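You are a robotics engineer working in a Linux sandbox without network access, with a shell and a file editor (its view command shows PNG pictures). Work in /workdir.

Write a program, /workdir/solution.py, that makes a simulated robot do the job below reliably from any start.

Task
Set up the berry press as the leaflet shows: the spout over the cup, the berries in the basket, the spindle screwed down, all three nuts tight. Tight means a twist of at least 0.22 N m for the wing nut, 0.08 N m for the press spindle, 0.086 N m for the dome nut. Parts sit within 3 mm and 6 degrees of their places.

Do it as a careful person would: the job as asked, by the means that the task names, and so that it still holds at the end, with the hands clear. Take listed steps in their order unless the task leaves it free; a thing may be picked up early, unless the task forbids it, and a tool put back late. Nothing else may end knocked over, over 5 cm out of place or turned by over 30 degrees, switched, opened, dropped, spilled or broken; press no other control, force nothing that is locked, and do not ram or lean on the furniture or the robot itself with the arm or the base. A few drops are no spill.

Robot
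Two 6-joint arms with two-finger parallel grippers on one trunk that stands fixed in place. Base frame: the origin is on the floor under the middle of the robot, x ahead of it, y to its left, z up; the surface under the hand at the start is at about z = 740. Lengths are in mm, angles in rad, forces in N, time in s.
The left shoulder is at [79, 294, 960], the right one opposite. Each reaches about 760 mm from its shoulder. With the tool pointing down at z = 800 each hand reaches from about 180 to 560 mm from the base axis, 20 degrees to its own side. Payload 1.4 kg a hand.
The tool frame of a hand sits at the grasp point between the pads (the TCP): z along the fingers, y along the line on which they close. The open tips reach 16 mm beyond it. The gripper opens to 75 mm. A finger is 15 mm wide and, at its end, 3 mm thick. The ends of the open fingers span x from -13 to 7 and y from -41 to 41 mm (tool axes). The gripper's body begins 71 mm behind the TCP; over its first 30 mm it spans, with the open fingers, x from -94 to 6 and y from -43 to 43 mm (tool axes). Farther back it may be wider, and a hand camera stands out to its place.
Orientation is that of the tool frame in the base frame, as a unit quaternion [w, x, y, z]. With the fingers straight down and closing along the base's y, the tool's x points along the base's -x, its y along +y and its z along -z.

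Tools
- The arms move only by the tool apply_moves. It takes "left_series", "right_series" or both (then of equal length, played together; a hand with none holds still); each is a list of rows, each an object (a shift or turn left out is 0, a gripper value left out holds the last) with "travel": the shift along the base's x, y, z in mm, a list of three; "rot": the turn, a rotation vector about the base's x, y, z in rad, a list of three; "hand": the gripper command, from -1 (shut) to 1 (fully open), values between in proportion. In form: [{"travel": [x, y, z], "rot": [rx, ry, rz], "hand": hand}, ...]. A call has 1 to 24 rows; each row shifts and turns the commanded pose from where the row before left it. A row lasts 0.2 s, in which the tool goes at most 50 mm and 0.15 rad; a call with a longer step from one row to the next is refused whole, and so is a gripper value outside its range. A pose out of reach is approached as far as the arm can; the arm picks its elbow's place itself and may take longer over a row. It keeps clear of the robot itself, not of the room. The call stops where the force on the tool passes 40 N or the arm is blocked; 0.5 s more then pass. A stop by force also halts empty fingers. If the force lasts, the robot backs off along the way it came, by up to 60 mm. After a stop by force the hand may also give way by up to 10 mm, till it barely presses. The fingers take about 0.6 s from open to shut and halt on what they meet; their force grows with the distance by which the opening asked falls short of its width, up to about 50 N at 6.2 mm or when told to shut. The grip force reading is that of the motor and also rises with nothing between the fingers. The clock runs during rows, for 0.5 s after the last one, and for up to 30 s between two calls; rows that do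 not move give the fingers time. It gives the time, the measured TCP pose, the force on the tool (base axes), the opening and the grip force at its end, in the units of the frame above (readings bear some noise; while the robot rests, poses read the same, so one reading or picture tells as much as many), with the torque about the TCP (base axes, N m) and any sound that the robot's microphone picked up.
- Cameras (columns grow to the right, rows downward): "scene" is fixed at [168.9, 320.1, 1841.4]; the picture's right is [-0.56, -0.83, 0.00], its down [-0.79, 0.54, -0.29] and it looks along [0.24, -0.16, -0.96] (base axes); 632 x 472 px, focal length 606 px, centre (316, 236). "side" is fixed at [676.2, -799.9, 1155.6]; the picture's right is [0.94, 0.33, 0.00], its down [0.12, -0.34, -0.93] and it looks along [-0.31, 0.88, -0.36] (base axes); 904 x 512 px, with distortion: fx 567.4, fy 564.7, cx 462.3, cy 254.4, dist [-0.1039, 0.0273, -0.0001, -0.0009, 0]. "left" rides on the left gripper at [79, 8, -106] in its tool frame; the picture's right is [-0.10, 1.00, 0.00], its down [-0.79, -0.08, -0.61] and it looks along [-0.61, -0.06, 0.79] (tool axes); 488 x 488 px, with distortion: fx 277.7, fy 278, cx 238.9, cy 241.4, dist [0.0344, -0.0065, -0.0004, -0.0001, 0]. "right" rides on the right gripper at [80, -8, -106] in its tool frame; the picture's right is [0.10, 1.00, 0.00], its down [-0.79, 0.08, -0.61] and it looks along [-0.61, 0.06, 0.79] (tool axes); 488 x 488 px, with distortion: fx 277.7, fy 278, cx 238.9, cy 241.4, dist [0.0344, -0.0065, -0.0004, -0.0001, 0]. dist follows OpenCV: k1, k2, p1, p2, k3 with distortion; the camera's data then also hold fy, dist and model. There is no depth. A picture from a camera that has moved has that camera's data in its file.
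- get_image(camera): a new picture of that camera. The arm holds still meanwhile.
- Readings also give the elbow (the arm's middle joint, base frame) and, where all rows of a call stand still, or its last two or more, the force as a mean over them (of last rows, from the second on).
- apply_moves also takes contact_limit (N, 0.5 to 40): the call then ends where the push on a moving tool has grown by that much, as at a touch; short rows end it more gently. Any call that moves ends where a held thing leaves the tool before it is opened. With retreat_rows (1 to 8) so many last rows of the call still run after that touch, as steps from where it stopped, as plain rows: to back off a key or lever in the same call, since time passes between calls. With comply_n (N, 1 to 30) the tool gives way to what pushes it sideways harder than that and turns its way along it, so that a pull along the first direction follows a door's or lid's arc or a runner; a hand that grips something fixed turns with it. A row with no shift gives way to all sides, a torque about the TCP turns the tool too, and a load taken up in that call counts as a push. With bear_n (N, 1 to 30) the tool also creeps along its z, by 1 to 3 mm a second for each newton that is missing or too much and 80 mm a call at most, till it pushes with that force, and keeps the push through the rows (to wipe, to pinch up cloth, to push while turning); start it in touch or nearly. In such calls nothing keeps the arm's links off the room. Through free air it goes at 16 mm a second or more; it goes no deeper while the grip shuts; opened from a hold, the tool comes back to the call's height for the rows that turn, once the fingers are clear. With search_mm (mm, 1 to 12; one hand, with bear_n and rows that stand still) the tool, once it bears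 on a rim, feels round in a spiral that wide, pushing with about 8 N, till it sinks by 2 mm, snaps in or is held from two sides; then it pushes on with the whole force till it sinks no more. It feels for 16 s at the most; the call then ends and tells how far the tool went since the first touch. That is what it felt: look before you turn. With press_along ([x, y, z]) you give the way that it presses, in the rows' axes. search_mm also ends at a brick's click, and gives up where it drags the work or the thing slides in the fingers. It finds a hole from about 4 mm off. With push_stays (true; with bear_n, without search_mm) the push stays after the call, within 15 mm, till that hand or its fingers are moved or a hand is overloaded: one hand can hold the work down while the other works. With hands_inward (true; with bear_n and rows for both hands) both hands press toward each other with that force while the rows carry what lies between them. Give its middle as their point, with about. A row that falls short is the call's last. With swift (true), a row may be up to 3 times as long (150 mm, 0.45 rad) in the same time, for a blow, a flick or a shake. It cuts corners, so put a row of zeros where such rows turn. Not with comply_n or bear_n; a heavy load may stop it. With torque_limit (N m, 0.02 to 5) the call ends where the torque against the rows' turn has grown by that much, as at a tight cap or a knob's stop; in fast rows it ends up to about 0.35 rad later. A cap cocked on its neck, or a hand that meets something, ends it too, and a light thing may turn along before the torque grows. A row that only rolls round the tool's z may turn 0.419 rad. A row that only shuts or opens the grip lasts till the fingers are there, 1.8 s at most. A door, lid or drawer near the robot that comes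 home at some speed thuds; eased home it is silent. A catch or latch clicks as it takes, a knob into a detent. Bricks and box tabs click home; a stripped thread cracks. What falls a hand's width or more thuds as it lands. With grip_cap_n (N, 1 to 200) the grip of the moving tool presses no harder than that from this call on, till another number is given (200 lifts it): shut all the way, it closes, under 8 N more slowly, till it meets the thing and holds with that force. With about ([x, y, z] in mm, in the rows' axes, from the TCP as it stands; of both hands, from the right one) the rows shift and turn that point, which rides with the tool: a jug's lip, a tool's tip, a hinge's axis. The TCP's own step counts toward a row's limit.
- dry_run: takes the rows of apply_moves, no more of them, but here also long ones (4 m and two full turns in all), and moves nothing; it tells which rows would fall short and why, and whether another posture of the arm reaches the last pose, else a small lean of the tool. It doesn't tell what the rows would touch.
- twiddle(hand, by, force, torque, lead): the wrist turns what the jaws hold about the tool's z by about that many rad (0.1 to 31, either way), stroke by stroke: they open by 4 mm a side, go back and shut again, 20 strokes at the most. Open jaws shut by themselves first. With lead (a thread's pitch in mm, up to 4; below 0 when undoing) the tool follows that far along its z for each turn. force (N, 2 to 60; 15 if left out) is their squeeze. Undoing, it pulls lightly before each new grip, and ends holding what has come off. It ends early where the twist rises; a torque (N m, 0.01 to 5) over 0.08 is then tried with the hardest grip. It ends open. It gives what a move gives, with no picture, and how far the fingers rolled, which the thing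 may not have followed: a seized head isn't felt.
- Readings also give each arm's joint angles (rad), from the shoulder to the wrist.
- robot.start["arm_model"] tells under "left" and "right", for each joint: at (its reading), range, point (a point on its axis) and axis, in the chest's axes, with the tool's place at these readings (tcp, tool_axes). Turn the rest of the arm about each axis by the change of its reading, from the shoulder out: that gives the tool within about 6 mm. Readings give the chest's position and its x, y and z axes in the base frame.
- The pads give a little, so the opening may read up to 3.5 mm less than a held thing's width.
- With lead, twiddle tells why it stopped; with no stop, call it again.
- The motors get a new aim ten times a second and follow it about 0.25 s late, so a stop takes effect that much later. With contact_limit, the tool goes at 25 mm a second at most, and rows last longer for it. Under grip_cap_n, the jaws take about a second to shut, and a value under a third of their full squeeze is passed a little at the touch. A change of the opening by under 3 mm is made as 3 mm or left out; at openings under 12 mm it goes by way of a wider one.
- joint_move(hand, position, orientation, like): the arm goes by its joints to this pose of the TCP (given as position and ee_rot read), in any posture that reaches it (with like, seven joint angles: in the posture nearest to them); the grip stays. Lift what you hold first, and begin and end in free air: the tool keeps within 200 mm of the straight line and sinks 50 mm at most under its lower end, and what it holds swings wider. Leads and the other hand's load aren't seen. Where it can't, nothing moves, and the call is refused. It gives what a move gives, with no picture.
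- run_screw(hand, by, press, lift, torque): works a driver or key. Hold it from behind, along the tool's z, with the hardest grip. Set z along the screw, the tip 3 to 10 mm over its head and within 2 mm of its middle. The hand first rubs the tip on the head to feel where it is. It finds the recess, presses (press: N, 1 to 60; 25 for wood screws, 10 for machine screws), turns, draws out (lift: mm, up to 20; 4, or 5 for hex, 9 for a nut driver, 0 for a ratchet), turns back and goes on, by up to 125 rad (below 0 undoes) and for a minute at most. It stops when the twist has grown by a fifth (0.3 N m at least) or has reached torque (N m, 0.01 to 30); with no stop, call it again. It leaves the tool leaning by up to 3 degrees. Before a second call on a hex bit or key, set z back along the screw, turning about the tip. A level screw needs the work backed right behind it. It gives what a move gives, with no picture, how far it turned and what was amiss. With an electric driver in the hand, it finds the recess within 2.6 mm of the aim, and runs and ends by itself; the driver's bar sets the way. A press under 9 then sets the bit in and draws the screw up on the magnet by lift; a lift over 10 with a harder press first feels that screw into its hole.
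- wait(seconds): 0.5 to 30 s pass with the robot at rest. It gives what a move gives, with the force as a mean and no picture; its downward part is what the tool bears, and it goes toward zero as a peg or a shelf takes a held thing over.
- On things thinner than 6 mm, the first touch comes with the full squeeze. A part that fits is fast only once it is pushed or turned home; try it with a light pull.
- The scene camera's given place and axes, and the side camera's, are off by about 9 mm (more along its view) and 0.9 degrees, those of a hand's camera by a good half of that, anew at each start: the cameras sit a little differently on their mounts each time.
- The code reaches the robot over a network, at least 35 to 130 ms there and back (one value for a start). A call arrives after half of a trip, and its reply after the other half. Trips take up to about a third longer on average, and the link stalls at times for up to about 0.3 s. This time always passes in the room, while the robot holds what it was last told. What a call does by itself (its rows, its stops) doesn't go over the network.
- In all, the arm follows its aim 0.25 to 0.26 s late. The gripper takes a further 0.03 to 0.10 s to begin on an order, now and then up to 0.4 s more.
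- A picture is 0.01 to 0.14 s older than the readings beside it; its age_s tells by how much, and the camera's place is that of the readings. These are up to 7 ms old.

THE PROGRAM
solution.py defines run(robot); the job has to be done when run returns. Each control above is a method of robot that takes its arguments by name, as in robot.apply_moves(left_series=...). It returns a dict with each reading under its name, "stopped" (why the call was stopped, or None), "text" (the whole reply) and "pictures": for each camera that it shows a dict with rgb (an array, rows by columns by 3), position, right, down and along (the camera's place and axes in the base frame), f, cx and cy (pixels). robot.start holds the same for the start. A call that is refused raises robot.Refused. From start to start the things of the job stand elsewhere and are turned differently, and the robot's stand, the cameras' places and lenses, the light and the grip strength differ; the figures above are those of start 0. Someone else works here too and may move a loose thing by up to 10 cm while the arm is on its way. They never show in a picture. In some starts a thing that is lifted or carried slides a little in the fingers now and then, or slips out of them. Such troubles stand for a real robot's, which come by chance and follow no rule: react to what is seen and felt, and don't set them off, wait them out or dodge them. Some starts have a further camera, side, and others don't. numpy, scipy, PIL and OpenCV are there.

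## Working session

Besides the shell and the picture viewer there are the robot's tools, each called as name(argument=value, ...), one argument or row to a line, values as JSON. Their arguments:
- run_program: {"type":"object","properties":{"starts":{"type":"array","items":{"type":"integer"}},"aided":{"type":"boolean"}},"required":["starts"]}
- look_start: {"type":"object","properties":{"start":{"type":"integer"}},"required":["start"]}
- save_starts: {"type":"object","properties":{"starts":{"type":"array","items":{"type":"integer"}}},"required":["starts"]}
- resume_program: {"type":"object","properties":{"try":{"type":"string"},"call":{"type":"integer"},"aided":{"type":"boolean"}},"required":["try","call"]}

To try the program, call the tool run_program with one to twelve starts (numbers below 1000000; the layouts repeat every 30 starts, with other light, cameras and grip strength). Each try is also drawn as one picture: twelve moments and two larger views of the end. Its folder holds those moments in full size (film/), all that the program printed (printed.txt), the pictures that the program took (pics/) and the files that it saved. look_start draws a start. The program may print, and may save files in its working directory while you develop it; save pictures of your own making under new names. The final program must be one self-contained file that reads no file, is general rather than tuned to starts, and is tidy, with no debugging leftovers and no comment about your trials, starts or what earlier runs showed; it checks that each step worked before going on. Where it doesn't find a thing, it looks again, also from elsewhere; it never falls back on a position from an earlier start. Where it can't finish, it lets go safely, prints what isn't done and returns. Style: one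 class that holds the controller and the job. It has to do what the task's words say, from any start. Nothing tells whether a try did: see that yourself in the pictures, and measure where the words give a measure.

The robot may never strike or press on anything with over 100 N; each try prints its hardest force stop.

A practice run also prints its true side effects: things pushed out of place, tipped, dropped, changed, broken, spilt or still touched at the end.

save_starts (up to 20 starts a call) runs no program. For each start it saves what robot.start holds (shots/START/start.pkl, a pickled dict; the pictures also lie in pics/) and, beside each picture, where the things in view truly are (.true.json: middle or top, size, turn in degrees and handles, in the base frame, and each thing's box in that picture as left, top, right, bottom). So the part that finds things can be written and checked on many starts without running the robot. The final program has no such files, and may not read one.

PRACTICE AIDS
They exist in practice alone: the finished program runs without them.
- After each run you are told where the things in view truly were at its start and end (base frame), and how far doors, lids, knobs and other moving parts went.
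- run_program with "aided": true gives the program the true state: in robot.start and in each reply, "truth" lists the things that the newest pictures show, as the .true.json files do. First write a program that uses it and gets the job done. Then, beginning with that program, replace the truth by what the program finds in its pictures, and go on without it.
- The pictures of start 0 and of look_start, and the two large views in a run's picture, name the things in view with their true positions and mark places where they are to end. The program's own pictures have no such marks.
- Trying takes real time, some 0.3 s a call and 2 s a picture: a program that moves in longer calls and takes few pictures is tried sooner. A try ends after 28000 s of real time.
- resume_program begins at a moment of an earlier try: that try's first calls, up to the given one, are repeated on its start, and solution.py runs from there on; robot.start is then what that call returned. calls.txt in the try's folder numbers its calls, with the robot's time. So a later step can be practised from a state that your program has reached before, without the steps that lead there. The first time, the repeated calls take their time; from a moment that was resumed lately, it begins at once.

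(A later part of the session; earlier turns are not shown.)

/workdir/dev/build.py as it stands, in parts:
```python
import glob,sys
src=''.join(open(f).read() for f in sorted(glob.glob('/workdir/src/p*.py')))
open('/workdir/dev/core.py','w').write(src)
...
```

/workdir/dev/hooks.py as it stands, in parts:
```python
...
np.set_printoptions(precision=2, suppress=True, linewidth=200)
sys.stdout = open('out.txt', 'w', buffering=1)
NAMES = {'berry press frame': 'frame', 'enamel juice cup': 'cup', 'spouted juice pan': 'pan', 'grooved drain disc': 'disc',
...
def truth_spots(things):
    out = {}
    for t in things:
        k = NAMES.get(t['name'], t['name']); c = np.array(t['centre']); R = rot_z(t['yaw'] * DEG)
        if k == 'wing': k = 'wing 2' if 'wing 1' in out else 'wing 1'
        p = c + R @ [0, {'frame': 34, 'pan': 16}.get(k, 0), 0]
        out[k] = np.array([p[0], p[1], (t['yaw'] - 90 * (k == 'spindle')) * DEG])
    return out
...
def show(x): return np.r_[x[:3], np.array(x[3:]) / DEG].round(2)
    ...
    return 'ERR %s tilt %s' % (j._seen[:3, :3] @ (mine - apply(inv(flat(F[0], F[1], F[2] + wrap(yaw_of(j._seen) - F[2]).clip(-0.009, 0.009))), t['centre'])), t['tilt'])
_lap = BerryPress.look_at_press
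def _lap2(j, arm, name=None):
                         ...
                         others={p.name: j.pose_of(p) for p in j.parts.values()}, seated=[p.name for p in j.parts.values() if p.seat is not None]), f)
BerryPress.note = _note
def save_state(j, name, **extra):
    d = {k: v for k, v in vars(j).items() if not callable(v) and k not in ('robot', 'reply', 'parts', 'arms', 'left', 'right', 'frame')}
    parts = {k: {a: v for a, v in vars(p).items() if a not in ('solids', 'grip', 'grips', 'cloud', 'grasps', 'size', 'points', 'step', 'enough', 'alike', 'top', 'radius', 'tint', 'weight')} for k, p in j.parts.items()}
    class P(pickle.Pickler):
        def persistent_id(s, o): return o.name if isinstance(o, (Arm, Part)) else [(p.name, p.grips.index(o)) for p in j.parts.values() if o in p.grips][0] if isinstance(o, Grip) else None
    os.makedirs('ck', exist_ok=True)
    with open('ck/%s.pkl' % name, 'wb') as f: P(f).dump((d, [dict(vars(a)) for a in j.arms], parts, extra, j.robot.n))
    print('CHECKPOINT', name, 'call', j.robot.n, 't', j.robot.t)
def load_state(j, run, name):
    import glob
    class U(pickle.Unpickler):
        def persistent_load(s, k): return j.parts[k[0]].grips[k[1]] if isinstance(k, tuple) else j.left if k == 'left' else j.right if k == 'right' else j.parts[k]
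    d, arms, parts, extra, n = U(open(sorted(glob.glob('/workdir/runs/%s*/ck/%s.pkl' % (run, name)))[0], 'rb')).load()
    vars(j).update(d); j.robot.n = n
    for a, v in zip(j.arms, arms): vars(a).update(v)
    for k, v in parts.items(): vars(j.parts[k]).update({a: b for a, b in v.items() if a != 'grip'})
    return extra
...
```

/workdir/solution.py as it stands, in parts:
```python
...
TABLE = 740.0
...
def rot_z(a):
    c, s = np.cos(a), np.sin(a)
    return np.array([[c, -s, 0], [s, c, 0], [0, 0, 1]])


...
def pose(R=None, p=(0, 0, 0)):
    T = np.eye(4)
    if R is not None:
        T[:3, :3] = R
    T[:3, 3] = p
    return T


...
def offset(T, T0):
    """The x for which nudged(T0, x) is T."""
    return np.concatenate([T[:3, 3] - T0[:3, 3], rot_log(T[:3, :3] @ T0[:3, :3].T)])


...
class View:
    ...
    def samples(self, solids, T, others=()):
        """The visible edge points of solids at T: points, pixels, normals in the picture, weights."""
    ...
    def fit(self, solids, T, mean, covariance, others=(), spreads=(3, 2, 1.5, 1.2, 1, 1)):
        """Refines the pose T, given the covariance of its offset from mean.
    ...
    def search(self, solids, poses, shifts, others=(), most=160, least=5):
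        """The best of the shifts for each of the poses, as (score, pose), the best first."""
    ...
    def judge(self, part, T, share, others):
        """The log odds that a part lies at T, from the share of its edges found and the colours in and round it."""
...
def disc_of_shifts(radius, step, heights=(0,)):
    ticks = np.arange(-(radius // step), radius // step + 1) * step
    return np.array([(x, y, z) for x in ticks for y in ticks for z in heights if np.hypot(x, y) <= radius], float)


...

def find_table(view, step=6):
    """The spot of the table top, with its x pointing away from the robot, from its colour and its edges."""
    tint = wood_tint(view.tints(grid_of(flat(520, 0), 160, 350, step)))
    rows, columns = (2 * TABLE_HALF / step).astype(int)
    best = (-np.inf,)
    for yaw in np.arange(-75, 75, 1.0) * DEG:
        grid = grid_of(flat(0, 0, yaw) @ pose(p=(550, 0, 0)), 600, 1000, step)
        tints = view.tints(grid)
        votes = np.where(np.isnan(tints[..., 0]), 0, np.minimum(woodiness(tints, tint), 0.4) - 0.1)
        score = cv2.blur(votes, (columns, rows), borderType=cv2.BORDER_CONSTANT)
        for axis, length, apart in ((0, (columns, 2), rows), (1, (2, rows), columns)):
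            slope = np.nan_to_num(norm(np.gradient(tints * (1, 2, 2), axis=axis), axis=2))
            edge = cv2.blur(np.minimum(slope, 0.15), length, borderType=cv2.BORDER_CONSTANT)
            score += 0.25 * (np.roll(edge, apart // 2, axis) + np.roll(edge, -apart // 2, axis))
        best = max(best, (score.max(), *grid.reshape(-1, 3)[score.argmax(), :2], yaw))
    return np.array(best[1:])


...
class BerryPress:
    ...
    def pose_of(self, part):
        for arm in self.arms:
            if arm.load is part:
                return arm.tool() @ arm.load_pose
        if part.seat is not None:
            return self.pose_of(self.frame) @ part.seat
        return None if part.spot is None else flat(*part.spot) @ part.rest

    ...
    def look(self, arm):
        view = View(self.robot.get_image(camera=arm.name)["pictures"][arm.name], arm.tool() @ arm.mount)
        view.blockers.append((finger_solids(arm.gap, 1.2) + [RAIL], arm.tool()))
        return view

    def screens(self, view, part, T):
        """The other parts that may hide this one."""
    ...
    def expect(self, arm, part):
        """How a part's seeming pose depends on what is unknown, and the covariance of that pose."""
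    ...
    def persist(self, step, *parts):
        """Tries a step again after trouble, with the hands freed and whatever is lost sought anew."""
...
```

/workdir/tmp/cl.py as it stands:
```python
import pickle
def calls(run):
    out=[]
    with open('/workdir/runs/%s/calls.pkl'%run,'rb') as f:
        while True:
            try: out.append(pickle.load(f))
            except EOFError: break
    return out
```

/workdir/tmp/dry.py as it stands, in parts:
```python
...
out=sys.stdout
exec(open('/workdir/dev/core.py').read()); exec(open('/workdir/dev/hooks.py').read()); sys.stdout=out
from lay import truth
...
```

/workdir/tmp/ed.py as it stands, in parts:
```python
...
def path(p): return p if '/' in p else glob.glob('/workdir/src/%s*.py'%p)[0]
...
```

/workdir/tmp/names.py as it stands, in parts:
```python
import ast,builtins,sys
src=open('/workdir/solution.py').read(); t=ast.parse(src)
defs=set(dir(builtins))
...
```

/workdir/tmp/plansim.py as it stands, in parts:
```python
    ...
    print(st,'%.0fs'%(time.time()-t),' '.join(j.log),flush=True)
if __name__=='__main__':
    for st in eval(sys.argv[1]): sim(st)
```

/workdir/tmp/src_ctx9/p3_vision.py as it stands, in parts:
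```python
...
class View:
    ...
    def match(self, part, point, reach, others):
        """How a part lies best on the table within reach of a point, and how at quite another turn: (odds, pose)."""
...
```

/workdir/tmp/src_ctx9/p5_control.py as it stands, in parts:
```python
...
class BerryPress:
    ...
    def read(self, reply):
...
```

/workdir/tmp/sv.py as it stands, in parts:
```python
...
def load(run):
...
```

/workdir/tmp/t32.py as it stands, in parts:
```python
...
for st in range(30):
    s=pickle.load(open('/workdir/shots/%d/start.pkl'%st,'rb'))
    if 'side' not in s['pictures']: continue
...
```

```bash
cd /workdir && ls runs/047_start77 && sed -n 292,302p runs/047_start77/out.txt | cut -c1-200; grep -n "pinpoint" runs/047_*/out.txt | awk -F'pinpoint' '{print $1 $2}' | grep -E '\[\]|\[\(-|\[\(0\.' | cut -c1-170
```

```text
calls.pkl
calls.txt
ck
film
film.png
fits
out.txt
ov
pics
printed.txt
solution.py
   draw 25 [-5.49 13.75 10.  ] [ 1.27  0.35 -0.  ] [  3.1 -12.   -6. ]
   draw 35 [-5.84 15.38 10.  ] [-0.33  5.68 -0.  ] [  5.1 -16.9  -7.1]
   draw 45 [-6.13 16.86 10.  ] [-0.1   5.22 -0.  ] [  2.8 -18.1  -8. ]
   draw 59 [-6.01 17.13 10.  ] [ 1.36  1.2  -0.  ] [  3.6 -17.4  -5.4]
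   see 0199 frame share 0.70 chi 1.0 [-1.64 -9.02  0.82 -0.02 -0.05  0.83] 
PLAN yoke right last lean 48 48 [ 0.71  0.37  1.87  0.13  1.21 -0.28] 426.9
   pinpoint [(-11.3, array([44.94,  1.8 ,  1.21]))]
Trouble: the yoke is not where it was
   find frame 3.9 frame same [419.16 123.12]
   find leaflet 4.3 leaflet same [742.88 307.89]
   find handle 1.6 handle same [ 423.55 -469.69]
runs/047_start72/out.txt:122:    [(-3.4, array([-41.2 , -16.93,   0.19]))]
runs/047_start73/out.txt:83:    [(0.5, array([ 0.76, -3.43,  0.  ]))]
runs/047_start73/out.txt:167:    [(-3.4, array([42.46, -9.63,  0.  ]))]
runs/047_start73/out.txt:305:    [(-3.0, array([-2.62, -7.69, -0.  ]))]
runs/047_start73/out.txt:523:    [(0.2, array([-2.63,  2.66, -0.08])), (-2.8, array([  7.57, -14.59,  -3.08]))]
runs/047_start76/out.txt:724:    [(-0.0, array([-4.09,  0.02,  0.07])), (-2.0, array([-7.74, 21.66, -3.05]))]
runs/047_start76/out.txt:827:    [(0.1, array([ 3.07, -0.16,  0.07])), (-2.0, array([  3.07, -22.47,   3.09]))]
runs/047_start76/out.txt:830:    [(0.7, array([-0.03,  3.56,  0.  ])), (-1.4, array([  3.52, -17.49,  -3.14]))]
runs/047_start76/out.txt:927:    [(0.8, array([ 2.23,  1.3 , -0.09])), (-3.6, array([ 10.15, -19.4 ,  -3.12]))]
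runs/047_start77/out.txt:298:    [(-11.3, array([44.94,  1.8 ,  1.21]))]
runs/047_start77/out.txt:315:    [(-11.1, array([45.39, -0.92,  1.21]))]
runs/047_start77/out.txt:332:    [(-11.2, array([ 45.57, -12.8 ,   1.2 ]))]
runs/047_start77/out.txt:349:    [(-11.4, array([42.28, -6.28,  1.24]))]
runs/047_start77/out.txt:366:    [(-10.8, array([39.16,  6.18,  1.18]))]
runs/047_start77/out.txt:383:    [(-11.2, array([ 44.38, -10.48,   1.2 ]))]
runs/047_start78/out.txt:96:    [(0.1, array([ 0.82, -2.  ,  0.  ]))]
runs/047_start78/out.txt:190:    [(-0.5, array([ 34.65, -32.5 ,   0.  ]))]
runs/047_start79/out.txt:246:    [(-1.5, array([-18.09,  -3.75,  -0.  ])), (-12.0, array([ 42.38, -10.15,  -1.3 ]))]
runs/047_start79/out.txt:493:    [(-1.6, array([7.17, 0.05, 0.11])), (-2.8, array([18.38, 18.3 ,  3.13]))]
runs/047_start79/out.txt:517:    [(0.7, array([-10.3 ,  -9.28,  -0.15])), (-3.2, array([-1.06,  4.54,  3.07]))]
runs/047_start79/out.txt:520:    [(-1.7, array([14.16,  8.52,  0.12])), (-2.7, array([20.09, 26.03, -2.99]))]
runs/047_start79/out.txt:537:    [(0.9, array([-4.4 , -8.82, -0.04])), (-2.2, array([ 8.44, 11.31,  3.14]))]
runs/047_start79/out.txt:540:    [(-2.0, array([16.59,  6.81,  0.1 ]))]
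runs/047_start79/out.txt:564:    [(-3.1, array([11.25, -3.99,  0.14]))]
runs/047_start80/out.txt:309:    [(0.6, array([-12.86,  -1.76,  -0.03])), (-5.6, array([-13.16,  -1.94,   0.89]))]
runs/047_start80/out.txt:311:    [(-1.1, array([ 0.12, -0.47, -0.  ])), (-5.1, array([1.32, 0.11, 1.31]))]
runs/047_start80/out.txt:467:    [(0.0, array([ 6.69, 14.93,  0.07])), (-3.3, array([18.  , 19.19, -2.96]))]
runs/047_start80/out.txt:469:    [(-0.3, array([-0.12, -0.59,  0.  ])), (-2.1, array([20.19, -7.76, -2.99]))]
runs/047_start80/out.txt:581:    [(0.5, array([-1.05,  6.09, -0.05])), (-1.8, array([17.18, -2.75, -3.04]))]
runs/047_start82/out.txt:208:    [(0.7, array([2.3 , 5.15, 0.  ]))]
```

```bash
cd /workdir && ls runs/047_start77/pics | sed -n 1,400p | tr '\n' ' ' | cut -c1-1500; echo; sed -n 198,206p runs/047_start77/calls.txt | cut -c1-200; cat runs/047_start77/printed.txt | head -20; cat dev/ovs.py
```

```text
000_left.json 000_left.png 000_right.json 000_right.png 000_scene.json 000_scene.png 000_side.json 000_side.png 004_scene.json 004_scene.png 007_left.json 007_left.png 009_left.json 009_left.png 011_right.json 011_right.png 013_right.json 013_right.png 016_left.json 016_left.png 018_left.json 018_left.png 022_left.json 022_left.png 026_right.json 026_right.png 029_right.json 029_right.png 033_right.json 033_right.png 037_right.json 037_right.png 041_left.json 041_left.png 045_right.json 045_right.png 048_right.json 048_right.png 052_left.json 052_left.png 061_left.json 061_left.png 062_left.json 062_left.png 066_left.json 066_left.png 069_left.json 069_left.png 078_right.json 078_right.png 084_right.json 084_right.png 085_right.json 085_right.png 087_right.json 087_right.png 090_right.json 090_right.png 094_right.json 094_right.png 097_right.json 097_right.png 101_left.json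 101_left.png 107_left.json 107_left.png 108_left.json 108_left.png 111_left.json 111_left.png 114_left.json 114_left.png 118_left.json 118_left.png 123_left.json 123_left.png 124_left.json 124_left.png 128_left.json 128_left.png 133_left.json 133_left.png 141_left.json 141_left.png 144_left.json 144_left.png 148_left.json 148_left.png 153_left.json 153_left.png 154_left.json 154_left.png 156_left.json 156_left.png 160_left.json 160_left.png 166_right.json 166_right.png 173_right.json 173_right.png 174_right.json 174_right.png 179_right.json 179_right.png 183_right.json 183_right.png 188_left.json 188_left.

198 426.9 s apply_moves
199 427.0 s get_image
200 432.5 s apply_moves
201 433.3 s joint_move
202 438.9 s apply_moves
203 439.9 s apply_moves
204 439.9 s get_image
205 440.9 s joint_move
206 442.2 s apply_moves
import sys,cv2,numpy as np,glob
# usage: ovs.py run tags... [crop=y0,y1,x0,x1] [cols=n] [sc=]
a=sys.argv[1:]; o=dict(x.split('=') for x in a if '=' in x); a=[x for x in a if '=' not in x]
run=glob.glob('/workdir/runs/%s*'%a[0])[0]; crop=eval(o.get('crop','0,976,0,976')); cols=int(o.get('cols',2)); sc=float(o.get('sc',1))
ims=[]
for t in a[1:]:
    if t[0]=='r':
        im=cv2.imread(sorted(glob.glob(run+'/pics/%03d_*.png'%int(t[1:])))[0]); im=cv2.resize(im,None,fx=2,fy=2,interpolation=cv2.INTER_CUBIC)
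    else: im=cv2.imread(run+'/ov/%04d.jpg'%int(t))
    im=cv2.resize(im[crop[0]:crop[1],crop[2]:crop[3]],None,fx=sc,fy=sc,interpolation=cv2.INTER_AREA if sc<1 else cv2.INTER_CUBIC)
    cv2.putText(im,t,(5,20),0,0.7,(255,255,255),2); ims.append(im)
while len(ims)%cols: ims.append(np.zeros_like(ims[0]))
cv2.imwrite('/workdir/tmp/a.jpg',np.vstack([np.hstack(ims[i:i+cols]) for i in range(0,len(ims),cols)]),[1,88])
```

```bash
cd /workdir && cat > dev/pics.py <<'E'
# pics.py RUN:call ... [sc=] [cols=] [crop=] -> tmp/a.jpg ; ov overlay if 'o' prefix
import sys,cv2,numpy as np,glob
a=sys.argv[1:]; o=dict(x.split('=') for x in a if '=' in x); a=[x for x in a if '=' not in x]
cols=int(o.get('cols',3)); size=int(o.get('size',488)); ims=[]
for t in a:
    run,n=t.split(':'); d=glob.glob('/workdir/runs/%s*'%run)[0]
    im=cv2.imread(d+'/ov/%04d.jpg'%int(n[1:])) if n[0]=='o' else cv2.imread(sorted(glob.glob(d+'/pics/%03d_*.png'%int(n)))[0])
    if 'crop' in o:
        y0,y1,x0,x1=eval(o['crop']); h,w=im.shape[:2]; im=im[int(y0*h):int(y1*h),int(x0*w):int(x1*w)]
    k=size/max(im.shape[:2]); im=cv2.resize(im,None,fx=k,fy=k,interpolation=cv2.INTER_AREA if k<1 else cv2.INTER_CUBIC)
    c=np.zeros((size,size,3),np.uint8); c[:im.shape[0],:im.shape[1]]=im[:size,:size]
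    cv2.putText(c,t,(5,20),0,0.6,(255,255,255),2); ims.append(c)
while len(ims)%cols: ims.append(np.zeros_like(ims[0]))
cv2.imwrite('/workdir/tmp/a.jpg',np.vstack([np.hstack(ims[i:i+cols]) for i in range(0,len(ims),cols)]),[1,88])
E
python3 - <<'E'
exec(open('/workdir/tmp/cl.py').read())
import re
# call number of each pinpoint that failed: the last get_image before the following scene picture
for st,line in ((72,122),(73,167),(73,305),(77,298),(79,246),(79,493),(79,520)):
    L=open('/workdir/runs/047_start%d/out.txt'%st).read().split('\n')
    last=[int(m.group(1)) for l in L[:line] for m in [re.match(r'   see (\d+)',l)] if m][-1]
    C=calls('047_start%d'%st)
    print(st,line,[(n,kw['camera']) for n,k,kw,r in C[last:last+30] if k=='get_image'][:4], [l for l in L[line-4:line] if l.startswith('PLAN')])
E
```

```text
72 122 [(61, 'left'), (69, 'scene'), (71, 'left'), (73, 'left')] ['PLAN pan left last lean 35 35 [ 0.46  1.07  0.94  0.67  1.33 -0.37] 176.7']
73 167 [(88, 'left'), (96, 'scene'), (98, 'left'), (101, 'left')] ['PLAN basket left last lean 25 25 [ 0.47  0.86  1.14  0.81  1.33 -0.54] 213.4']
73 305 [(220, 'left'), (229, 'scene'), (231, 'right'), (236, 'left')] ['PLAN yoke left last lean 15 15 [ 0.01  0.45  1.54  1.12  1.31 -1.33] 431.6']
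77 298 [(204, 'right'), (213, 'scene'), (215, 'right'), (218, 'right')] ['PLAN yoke right last lean 48 48 [ 0.71  0.37  1.87  0.13  1.21 -0.28] 426.9']
79 246 [(150, 'right'), (159, 'scene'), (161, 'right'), (164, 'right')] ['PLAN yoke right last lean 48 48 [1.07 0.58 1.5  0.48 2.13 0.61] 312.3']
79 493 [(450, 'right'), (458, 'scene'), (460, 'right'), (462, 'right')] ['PLAN spindle right last lean -25 57 [ 0.83  0.38  1.75  0.12  1.19 -0.29] 890.7']
79 520 [(472, 'right'), (480, 'scene'), (482, 'right'), (486, 'left')] ['PLAN spindle right last lean -12 70 [ 0.8   0.34  2.   -0.32  1.12 -0.21] 952.5']
```

```bash
cd /workdir && python3 dev/pics.py 047_start72:61 047_start73:88 047_start73:220 047_start77:204 047_start79:150 047_start79:450 size=440
```

```text
Traceback (most recent call last):
  File "/workdir/dev/pics.py", line 7, in <module>
    im=cv2.imread(d+'/ov/%04d.jpg'%int(n[1:])) if n[0]=='o' else cv2.imread(sorted(glob.glob(d+'/pics/%03d_*.png'%int(n)))[0])
                                                                            ~~~~~~~~~~~~~~~~~~~~~~~~~~~~~~~~~~~~~~~~~~~~~~^^^
IndexError: list index out of range
```

View /workdir/tmp/a.jpg

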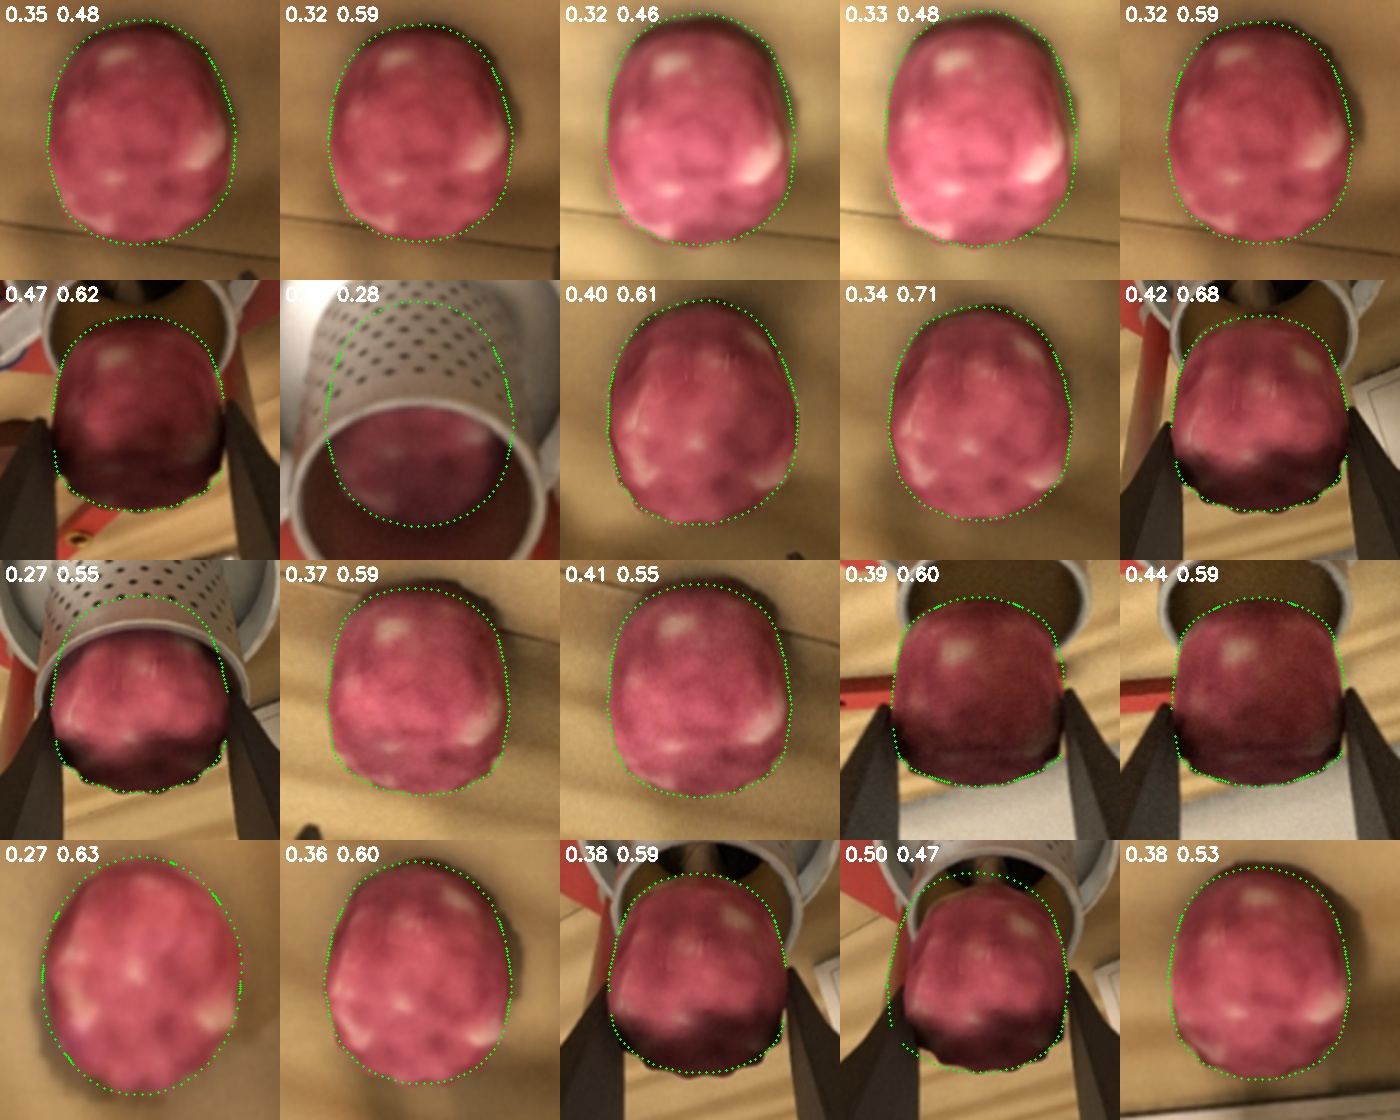

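```bash
cd /workdir && for s in 72 73 77 79; do ls runs/047_start$s/pics | grep png | tail -1; ls runs/047_start$s/pics | grep -c png; done; du -sh runs; df -h /workdir | tail -1; python3 dev/pics.py 047_start72:61 047_start73:88 047_start79:150 size=440
```

```text
433_right.png
127
815_left.png
122
308_right.png
75
761_left.png
120
2.2G	runs
/dev/vda        252G  3.8G   78G   5% /Traceback (most recent call last):
  File "/workdir/dev/pics.py", line 7, in <module>
    im=cv2.imread(d+'/ov/%04d.jpg'%int(n[1:])) if n[0]=='o' else cv2.imread(sorted(glob.glob(d+'/pics/%03d_*.png'%int(n)))[0])
                                                                            ~~~~~~~~~~~~~~~~~~~~~~~~~~~~~~~~~~~~~~~~~~~~~~^^^
IndexError: list index out of range
```

View /workdir/tmp/a.jpg

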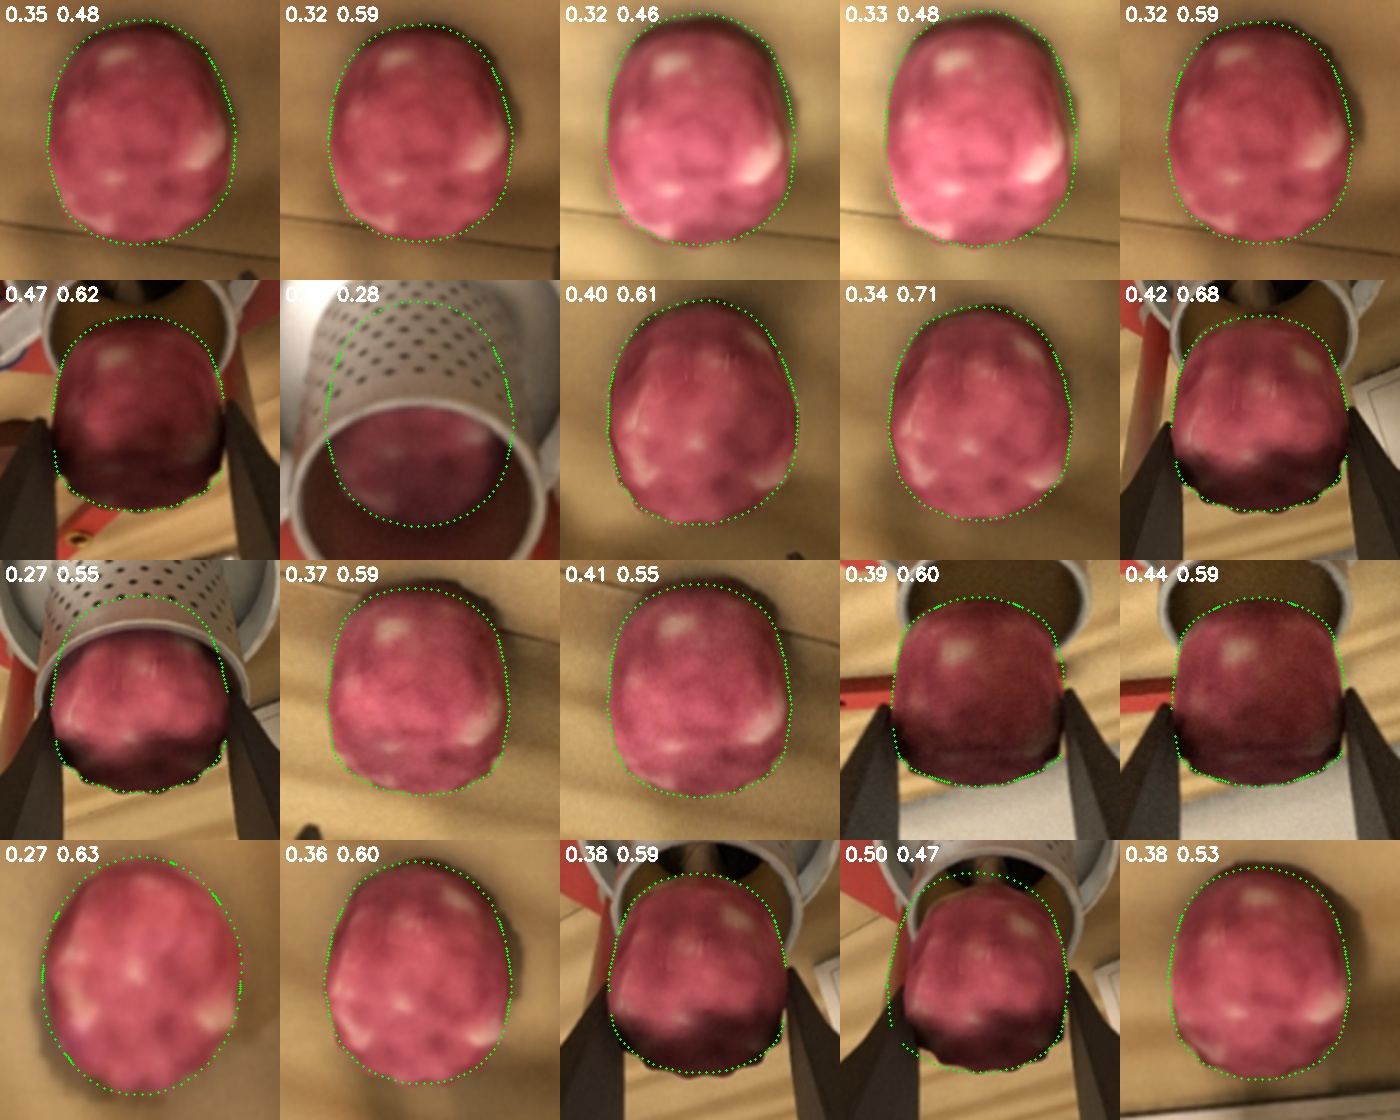

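```bash
cd /workdir && python3 - <<'E'
exec(open('/workdir/tmp/cl.py').read())
import glob,os
for st in (77,79):
    C=calls('047_start%d'%st)
    g=[(n,kw['camera']) for n,k,kw,r in C if k=='get_image']
    p=[os.path.basename(x) for x in sorted(glob.glob('runs/047_start%d/pics/*.png'%st))][4:]
    print(len(g),len(p)); print(list(zip(g,p))[::8])
E
cat runs/047_start77/pics/188_left.json | head -30
```

```text
71 71
[((3, 'scene'), '004_scene.png'), ((21, 'right'), '026_right.png'), ((47, 'left'), '061_left.png'), ((72, 'right'), '090_right.png'), ((96, 'left'), '118_left.png'), ((128, 'left'), '153_left.png'), ((155, 'right'), '183_right.png'), ((213, 'scene'), '244_scene.png'), ((243, 'right'), '276_right.png')]
116 116
[((3, 'scene'), '004_scene.png'), ((21, 'right'), '027_right.png'), ((42, 'left'), '054_left.png'), ((69, 'left'), '086_left.png'), ((94, 'left'), '116_left.png'), ((119, 'left'), '144_left.png'), ((159, 'scene'), '188_scene.png'), ((186, 'right'), '217_right.png'), ((233, 'right'), '268_right.png'), ((344, 'left'), '386_left.png'), ((450, 'right'), '497_right.png'), ((486, 'left'), '534_left.png'), ((520, 'right'), '569_right.png'), ((595, 'right'), '646_right.png'), ((625, 'right'), '677_right.png')]
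{"position": [441.5, 92.1, 937.0], "right": [0.5347, 0.845, 0.0073], "down": [0.144, -0.0998, 0.9845], "along": [0.8327, -0.5254, -0.175], "f": 277.7, "cx": 238.9, "cy": 241.4, "fy": 278.0, "dist": [0.0344, -0.0065, -0.0004, -0.0001, 0], "model": "radial", "age_s": 0.03}
```

```bash
cd /workdir && python3 - <<'E'
s=open('dev/pics.py').read()
s=s.replace("cv2.imread(sorted(glob.glob(d+'/pics/%03d_*.png'%int(n)))[0])","cv2.imread(picfile(d,int(n)))")
s=s.replace("a=sys.argv[1:];","""exec(open('/workdir/tmp/cl.py').read())
a=sys.argv[1:];""")
open('dev/pics.py','w').write(s)
open('tmp/cl.py','a').write('''
def picfile(d,n):
    import glob,os
    g=[c[0] for c in calls(d.split('/')[-1]) if c[1]=='get_image']
    p=sorted([x for x in glob.glob(d+'/pics/*.png') if not os.path.basename(x).startswith('000')],key=lambda x:int(os.path.basename(x).split('_')[0]))
    return p[g.index(n)+len(p)-len(g)]
''')
E
rm tmp/a.jpg; python3 dev/pics.py 047_start72:61 047_start73:88 047_start73:220 047_start77:204 047_start79:150 047_start79:450 size=420 && echo ok
```

```text
ok
```

View /workdir/tmp/a.jpg

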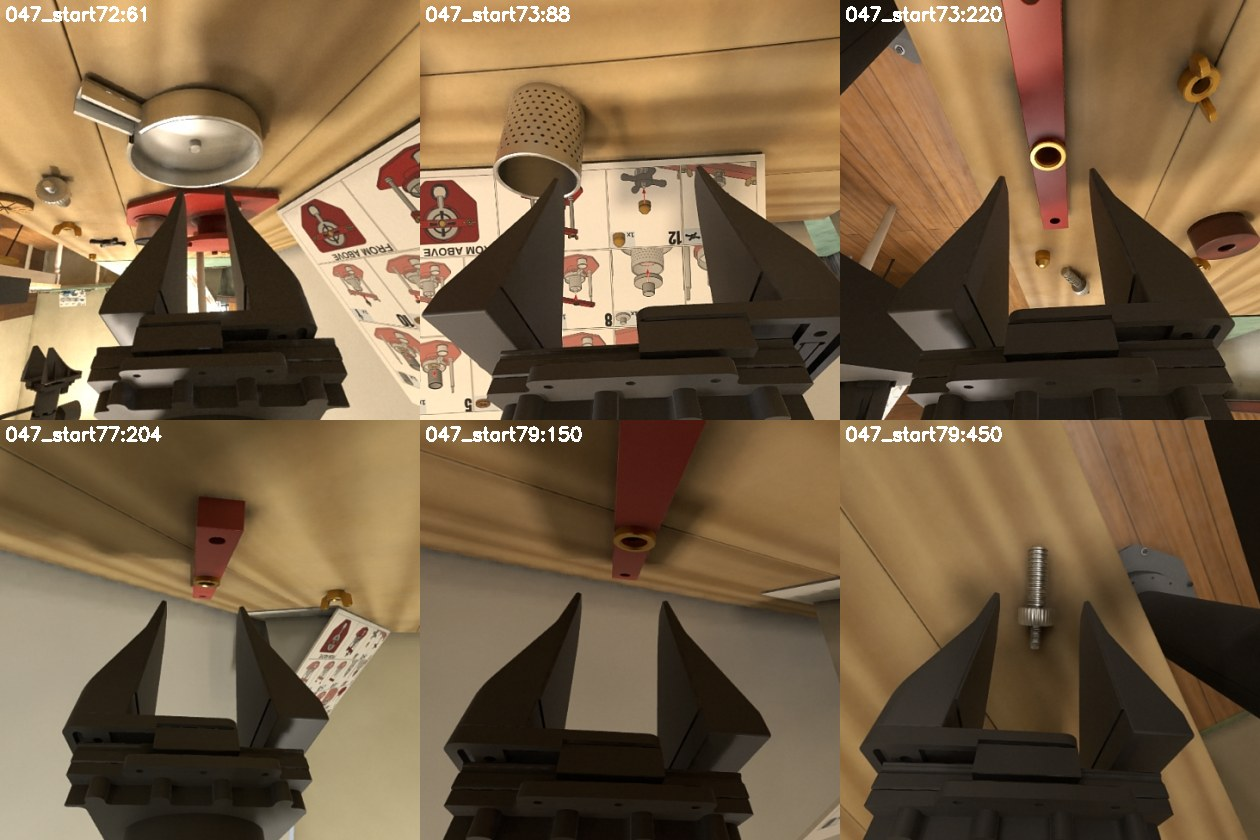

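```bash
cd /workdir && cat > dev/replay.py <<'E'
# exec this. replay(run, ck, until) -> j in the state just after call `until` (old=True: the run's own code, then state moved into the current code)
import sys,os,json,glob,pickle,io,contextlib,numpy as np,cv2
exec(open('/workdir/tmp/cl.py').read())
class Stop(BaseException): pass
class Refused(Exception): pass
def loadpic(f):
    d=json.load(open(f[:-4]+'.json')); d['rgb']=cv2.imread(f)[:,:,::-1].copy(); return d
class Fake:
    Refused=Refused
    def __init__(s,run):
        s.d=glob.glob('/workdir/runs/%s*'%run)[0]; s.C={c[0]:c for c in calls(s.d.split('/')[-1])}; s.n=0; s.until=1e9; s.t=0; s.truth=None
        st=int(s.d.split('start')[-1]); s.start=pickle.load(open('/workdir/shots/%d/start.pkl'%(st%30),'rb'))
        g=[n for n,c in s.C.items() if c[1]=='get_image']
        p=sorted([x for x in glob.glob(s.d+'/pics/*.png') if not os.path.basename(x).startswith('000')],key=lambda x:int(os.path.basename(x).split('_')[0]))
        s.pics=dict(zip(g[::-1],p[::-1]))
    def reply(s,n):
        _,k,kw,r=s.C[n]; r=dict(r)
        if k=='get_image': r['pictures']={kw['camera']:loadpic(s.pics[n])}
        if r.get('truth'): s.truth=r['truth']
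        s.t=r.get('time_s',s.t); return r
    def __getattr__(s,k):
        def g(**kw):
            if s.n>=s.until: raise Stop()
            if s.C[s.n+1][1]!=k:
                if k=='joint_move': raise Refused()
                raise RuntimeError('diverged at %d: %s vs %s'%(s.n+1,k,s.C[s.n+1][1]))
            s.n+=1; return s.reply(s.n)
        return g
def module(src):
    src=src.replace("sys.stdout = open('out.txt', 'w', buffering=1)","").replace("BerryPress.note = _note","")
    M={'__name__':'m'}; exec(compile(src,'m','exec'),M); M['dbg']=lambda *a: print(*a) if a[0]!='DONE' else None; return M
def current():
    return module(''.join(open(f).read() for f in sorted(glob.glob('/workdir/src/p*.py')))+open('/workdir/dev/hooks.py').read())
def state(M,run,ck,fake=None):
    r=fake or Fake(run); ft=M['find_table']; M['find_table']=lambda v:(0,0,0); j=M['BerryPress'](r); M['find_table']=ft
    M['load_state'](j,run,ck); n=r.n
    while r.C[n][1]=='get_image': n-=1
    j.reply=r.reply(n); return j
def replay(run,ck,until,name=None,quiet=True):
    """stops when the code asks for call until+1; saves checkpoint `name` (default c<until>)"""
    r=Fake(run); M=module(open(r.d+'/solution.py').read()); j=state(M,run,ck,r); r.until=until
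    todo=list(M['STEPS']); todo=todo[todo.index(ck[:-5])+1:] if ck!='survey' else todo
    with contextlib.redirect_stdout(io.StringIO() if quiet else sys.stdout):
        try:
            for p in todo: j.persist(j.mount,j.parts[p])
        except Stop: pass
        here=os.getcwd(); os.chdir(r.d); M['save_state'](j,name or 'c%d'%until); os.chdir(here)
def at(M,run,call):
    """current code, in the state just after `call` of the run"""
    d=glob.glob('/workdir/runs/%s*'%run)[0]
    if not os.path.exists(d+'/ck/c%d.pkl'%call):
        cks=[(int(l.split(' call ')[1].split()[0]),l[11:].split(' call')[0]) for l in open(d+'/out.txt') if l.startswith('CHECKPOINT')]
        replay(run,max(c for c in cks if c[0]<=call)[1],call)
    return state(M,run,'c%d'%call)
def draw(view,items,f='/workdir/tmp/a.jpg',sc=2):
    im=cv2.resize(view.rgb[:,:,::-1],None,fx=sc,fy=sc,interpolation=cv2.INTER_CUBIC)
    for px,col in zip(items,[(0,255,0),(255,255,0),(255,0,255),(0,255,255)]*5):
        for u,v in px: cv2.circle(im,(int(((u+.5)*sc-.5)*16),int(((v+.5)*sc-.5)*16)),10,col,-1,cv2.LINE_AA,4)
    if f: cv2.imwrite(f,im,[1,88])
    return im
E
cat > tmp/t40.py <<'E'
exec(open('/workdir/dev/replay.py').read())
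M=current(); globals().update({k:v for k,v in M.items() if k[0]!='_'})
ims=[]
for run,call,name in (('047_start73',220,'yoke'),('047_start77',204,'yoke'),('047_start79',150,'yoke'),('047_start79',450,'spindle')):
    j=at(M,run,call-1); arm=j.left if j.robot.C[call][2]['camera']=='left' else j.right; part=j.parts[name]
    view=j.look(arm); T0=j.pose_of(part); others=j.screens(view,part,T0)
    H,S=j.expect(arm,part); print(run,'spot',part.spot,'true',truth_spots(j.robot.truth).get(name),'sd',show(np.sqrt(np.diag(S))))
    ms=view.match(part,np.append(part.spot[:2],TABLE),45,others)
    for o,T in ms: print('  match',o,show(offset(T,T0)))
    found=view.search(part.solids,[T0@pose(rot_z(a)) for a in np.arange(-.1,.11,.025)],disc_of_shifts(24,1.5,(-6,-3,0,3,6)),others)
    T,_,share=view.fit(part.solids,found[0][1],T0,np.diag([12,12,4,.02,.02,.1])**2,others)
    print('  near',share,view.judge(part,T,share,others),show(offset(T,T0)))
    ims.append(draw(view,[view.samples(part.solids,X,others)[1] for X in (T,ms[0][1],T0)],None)[0:560,250:750])
cv2.imwrite('tmp/a.jpg',np.hstack(ims))
E
rm -f tmp/a.jpg; python3 tmp/t40.py
```

```text
047_start73 spot [322.03 -28.31   1.58] true [319.   -26.     1.59] sd [5.23 5.28 1.02 0.3  0.3  5.74]
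  match -2.959676773673235 [-2.62 -7.69  2.08 -0.51 -0.05 -0.11]
  near 0.7177390520476867 -3.3388270750954288 [-2.46 -9.9  -0.19 -1.23 -0.05 -0.19]
047_start77 spot [ 738.36 -169.43    0.85] true [ 737.   -178.      0.82] sd [4.55 2.93 1.88 0.28 0.38 0.57]
  match -11.318779111870835 [44.94  1.8   1.34  0.04 -0.06 69.23]
  near 0.8386902006327811 6.017816072979216 [-1.92  3.92 -2.04 -0.31  0.27  0.24]
047_start79 spot [680.48 -46.51   0.34] true [672.   -55.     0.31] sd [4.63 4.18 3.09 0.34 0.45 0.59]
  match -1.480123178734499 [-18.09  -3.75   1.07   0.14   0.05  -0.01]
  match -12.041739271920777 [ 42.38 -10.15   0.01   0.09  -0.04 105.7 ]
  near 0.7671517095666308 4.213503545324041 [-1.07  5.07 -6.77  0.13  0.15 -0.02]
047_start79 spot [ 287.42 -299.68    1.  ] true [ 276.  -301.     1.5] sd [2.79 1.87 1.17 0.3  0.42 0.67]
  match -1.628469898685698 [10.59 -1.92 -1.38  0.1  -0.06  6.11]
  match -2.774879516451317 [ 58.6   80.4    0.31  -0.04  -0.08 179.49]
  near 0.4287247467989807 0.2570361444161664 [ 2.85  2.89 -2.11  0.2  -0.12 -0.67]
```

View /workdir/tmp/a.jpg

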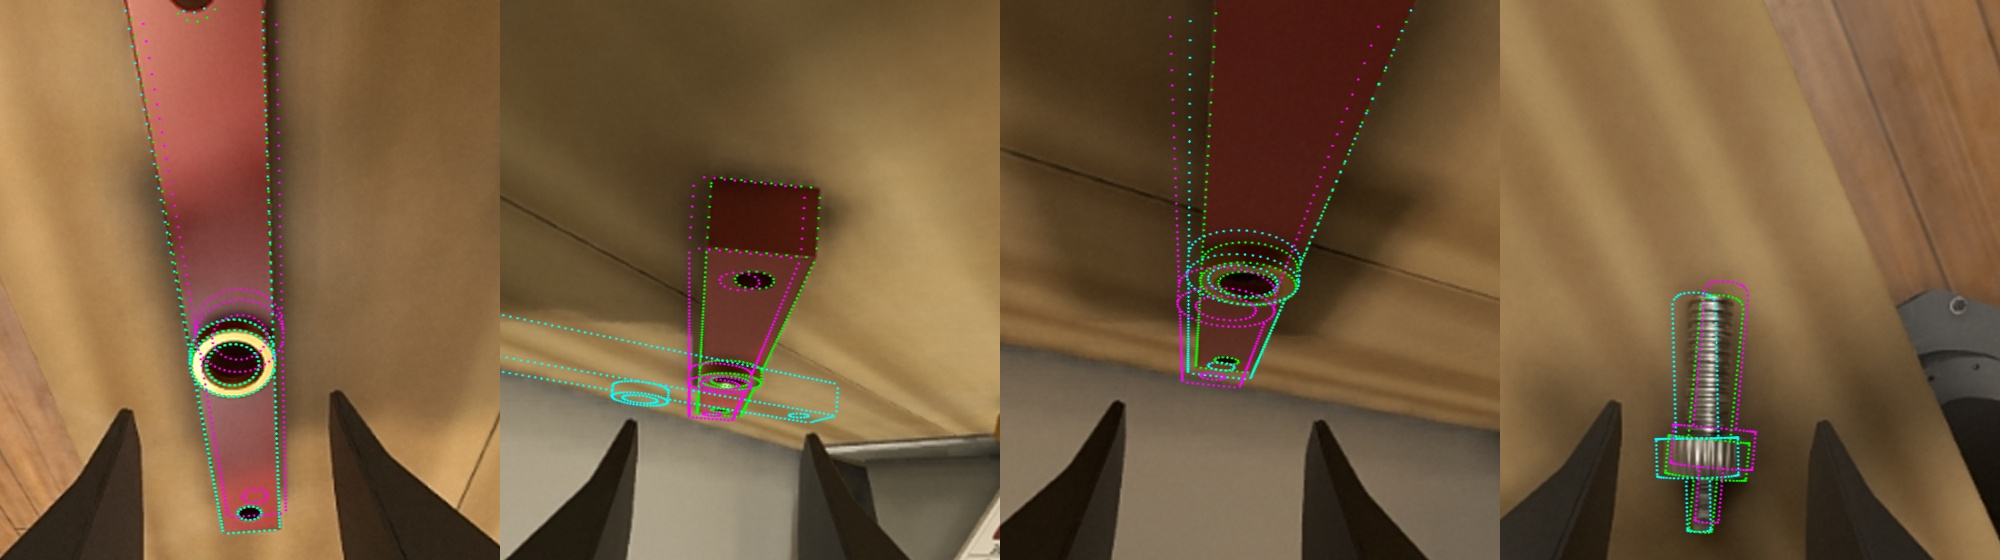

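```bash
cd /workdir && sed -n 720,790p runs/047_start76/out.txt | cut -c1-175 | grep -v " frame share"
```

```text
   SEAT wing 2 [-0.06  0.04  0.86  0.33  0.   -0.  ]
CHECKPOINT wing 2_done call 720 t 1395.9
cpu 139
PLAN spindle right last lean -36 46 [ 0.92  0.45  1.48  0.44  1.29 -0.37] 1395.9
   pinpoint [(-0.0, array([-4.09,  0.02,  0.07])), (-2.0, array([-7.74, 21.66, -3.05]))]
   see 0723 spindle share 0.44 chi 0.0 [ 0.23  0.04 -0.18  0.02  0.01  0.95] 
   touch [-0.11 -0.5  -2.05]
   at grasp [ 1.13  0.41  0.   -1.21  0.23  0.79]
   gap 24.5 [ 1.23  0.5   0.49 -1.29  0.3   0.77] [-1.4 -0.7  1.4]
   see 0729 yoke share 0.75 chi 0.0 [-0.16 -2.4  -0.21  0.3  -0.15 -0.29] 
   see 0729 spindle share 0.19 chi 0.0 [-0.46 -0.4  -0.03  0.19 -0.68 -0.  ] ERR [ 6.16 -4.96  1.43] tilt 2
   see 0729 spindle share 0.27 chi 0.0 [ 0.5   0.49 -0.14  1.48 -1.29 -0.  ] ERR [  4.82 -12.6    1.52] tilt 2
   line up [ 1.4  -1.86 -9.53 -0.47  0.48  0.01]
   see 0731 yoke share 0.73 chi 0.0 [ 0.3  -1.02 -0.11  0.28 -0.18 -0.33] 
   see 0731 spindle share 0.22 chi 0.0 [ 0.09  0.53  0.42 -0.15  0.6  -0.  ] ERR [ 8.86 -4.03  1.23] tilt 2
   see 0731 spindle share 0.26 chi 0.0 [ 0.25 -0.68  0.37 -0.15 -0.42  0.  ] ERR [  5.16 -18.24   1.33] tilt 2
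   line up [ 2.27 -0.88  1.17  0.09 -0.05 -0.36]
   work in 0 0 [ 3.04  0.76 31.43] [ 5.02 -0.94 26.13  0.18 -0.04 -0.79] entry 32.2 [4.4 6.1 1.6]
   sink 1.0460145781389656 [4.4 2.8 3.8]
   see 0736 yoke share 0.71 chi 0.0 [-0.5   2.15  1.08  0.33 -0.13 -0.32] 
   see 0736 spindle share 0.22 chi 0.0 [-0.01 -0.25  0.08  0.26  0.42  0.  ] ERR [ 7.61 -4.79  2.48] tilt 0
   see 0736 spindle share 0.28 chi 0.0 [-0.12 -0.2   0.12  2.08 -0.72  0.  ] ERR [  4.66 -13.56   2.74] tilt 0
   seen [ 7.32 -2.21 26.69  1.05 -0.05 -1.4 ]
   work in 0 0 [ 2.84  3.99 34.31] [ 2.56  0.42 34.3   0.77 -0.63 -0.34] entry 32.2 [ 0.9 -0.2  2.7]
   see 0741 yoke share 0.74 chi 0.0 [ 0.6  -1.46 -0.03  0.26 -0.22 -0.2 ] 
   see 0741 spindle share 0.22 chi 0.0 [-0.17 -0.18  0.06 -0.2  -0.64 -0.  ] ERR [ 7.35 -4.85  1.04] tilt 1
   see 0741 spindle share 0.29 chi 0.0 [ 0.23  0.28  0.23  1.59  0.15 -0.  ] ERR [  6.31 -13.23   1.39] tilt 1
   seen [ 0.16  1.86 33.24  0.59 -0.51 -0.11]
   pull 35.015617674361465
   work in 0 0 [ 1.22  2.19 32.2 ] [ 0.54 -1.66 32.4   0.44 -0.12 -0.15] entry 32.2 [1.3 1.9 3.7]
   see 0746 yoke share 0.72 chi 0.0 [ 0.04  1.03  0.79  0.1  -0.24 -0.52] 
   see 0746 spindle share 0.24 chi 0.0 [-0.38 -1.53 -0.3   0.16 -0.68  0.  ] ERR [ 7.55 -6.01  1.91] tilt 1
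   see 0746 spindle share 0.28 chi 0.0 [ 0.08  0.07 -0.04  0.21 -0.21  0.  ] ERR [  5.48 -15.64   3.45] tilt 1
   seen [ 0.65 -2.66 34.47  0.61 -0.13 -0.1 ]
   pull 34.35635925903546
   work in 2 0 [ 2.77  2.94 31.9 ] [ 0.32  0.7  32.32  0.4   0.3  -0.04] entry 32.2 [3.1 4.1 3.4]
   see 0751 yoke share 0.71 chi 0.0 [-0.27  0.88  0.9   0.26 -0.16 -0.17] 
   see 0751 spindle share 0.20 chi 0.0 [-0.35 -1.45 -0.13  0.29  0.49 -0.  ] ERR [ 7.95 -5.21  2.17] tilt 1
   see 0751 spindle share 0.31 chi 0.0 [-0.05  0.63  0.5  -0.22 -0.46  0.  ] ERR [ 5.99 -9.34  2.86] tilt 1
   seen [ 0.64 -0.73 34.58  0.29  0.25 -0.05]
   pull 31.56429630459752
   work in -2 0 [ 1.78  0.93 31.89] [ 0.21 -2.04 32.06  0.83 -0.44 -0.01] entry 32.2 [2.5 2.  3.6]
   see 0756 yoke share 0.68 chi 0.0 [ 0.29 -0.37  0.49  0.13 -0.13 -0.43] 
   see 0756 spindle share 0.24 chi 0.0 [-0.38 -2.18 -0.05 -0.07  0.46  0.  ] ERR [ 8.54 -6.47  2.33] tilt 1
   see 0756 spindle share 0.30 chi 0.0 [-0.1  -0.6  -0.01  0.95 -0.09  0.  ] ERR [  5.35 -17.9    3.69] tilt 1
   seen [-0.19 -3.19 34.63  1.   -0.31 -0.06]
   work in 0 2 [ 0.37  3.5  31.76] [ 0.23  1.53 32.05  0.66 -0.31 -0.  ] entry 32.2 [1.9 2.6 4.2]
   see 0761 yoke share 0.72 chi 0.0 [-0.22  0.26  0.51  0.16 -0.2  -0.4 ] 
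   see 0761 spindle share 0.21 chi 0.0 [-0.42 -0.77 -0.28  0.45 -0.6   0.  ] ERR [ 7.22 -4.82  1.75] tilt 1
   see 0761 spindle share 0.32 chi 0.0 [-0.07  0.7  -0.02  1.97 -0.76  0.  ] ERR [  5.82 -10.85   2.25] tilt 1
   seen [ 0.46  0.19 34.29  0.66 -0.38 -0.16]
   pull 38.636810759539344
   work in 0 -2 [ 3.41 -0.08 32.11] [ 1.57 -2.61 32.31  0.02  0.27 -0.3 ] entry 32.2 [1.1 2.2 2.9]
   see 0766 yoke share 0.71 chi 0.0 [ 0.09  0.23  0.73  0.23 -0.15 -0.19] 
   see 0766 spindle share 0.25 chi 0.0 [-0.41 -0.88 -0.04 -0.57 -0.49  0.  ] ERR [ 7.75 -3.65  2.03] tilt 1
   see 0766 spindle share 0.30 chi 0.0 [ 0.03  0.35 -0.07  0.   -0.25  0.  ] ERR [  5.8 -12.8   3.3] tilt 1
   seen [ 0.96 -3.33 34.35 -0.14  0.29 -0.13]
   work in 0 0 [ 1.22  2.58 32.19] [ 0.56 -1.05 32.02 -0.28 -0.23 -0.34] entry 32.2 [2.1 1.9 2.7]
   see 0771 yoke share 0.70 chi 0.0 [ 0.07  0.42  0.6   0.1  -0.18 -0.28] 
   see 0771 spindle share 0.25 chi 0.0 [-0.79 -2.48 -0.1   0.08 -0.44  0.  ] ERR [ 6.68 -5.9   2.27] tilt 2
```

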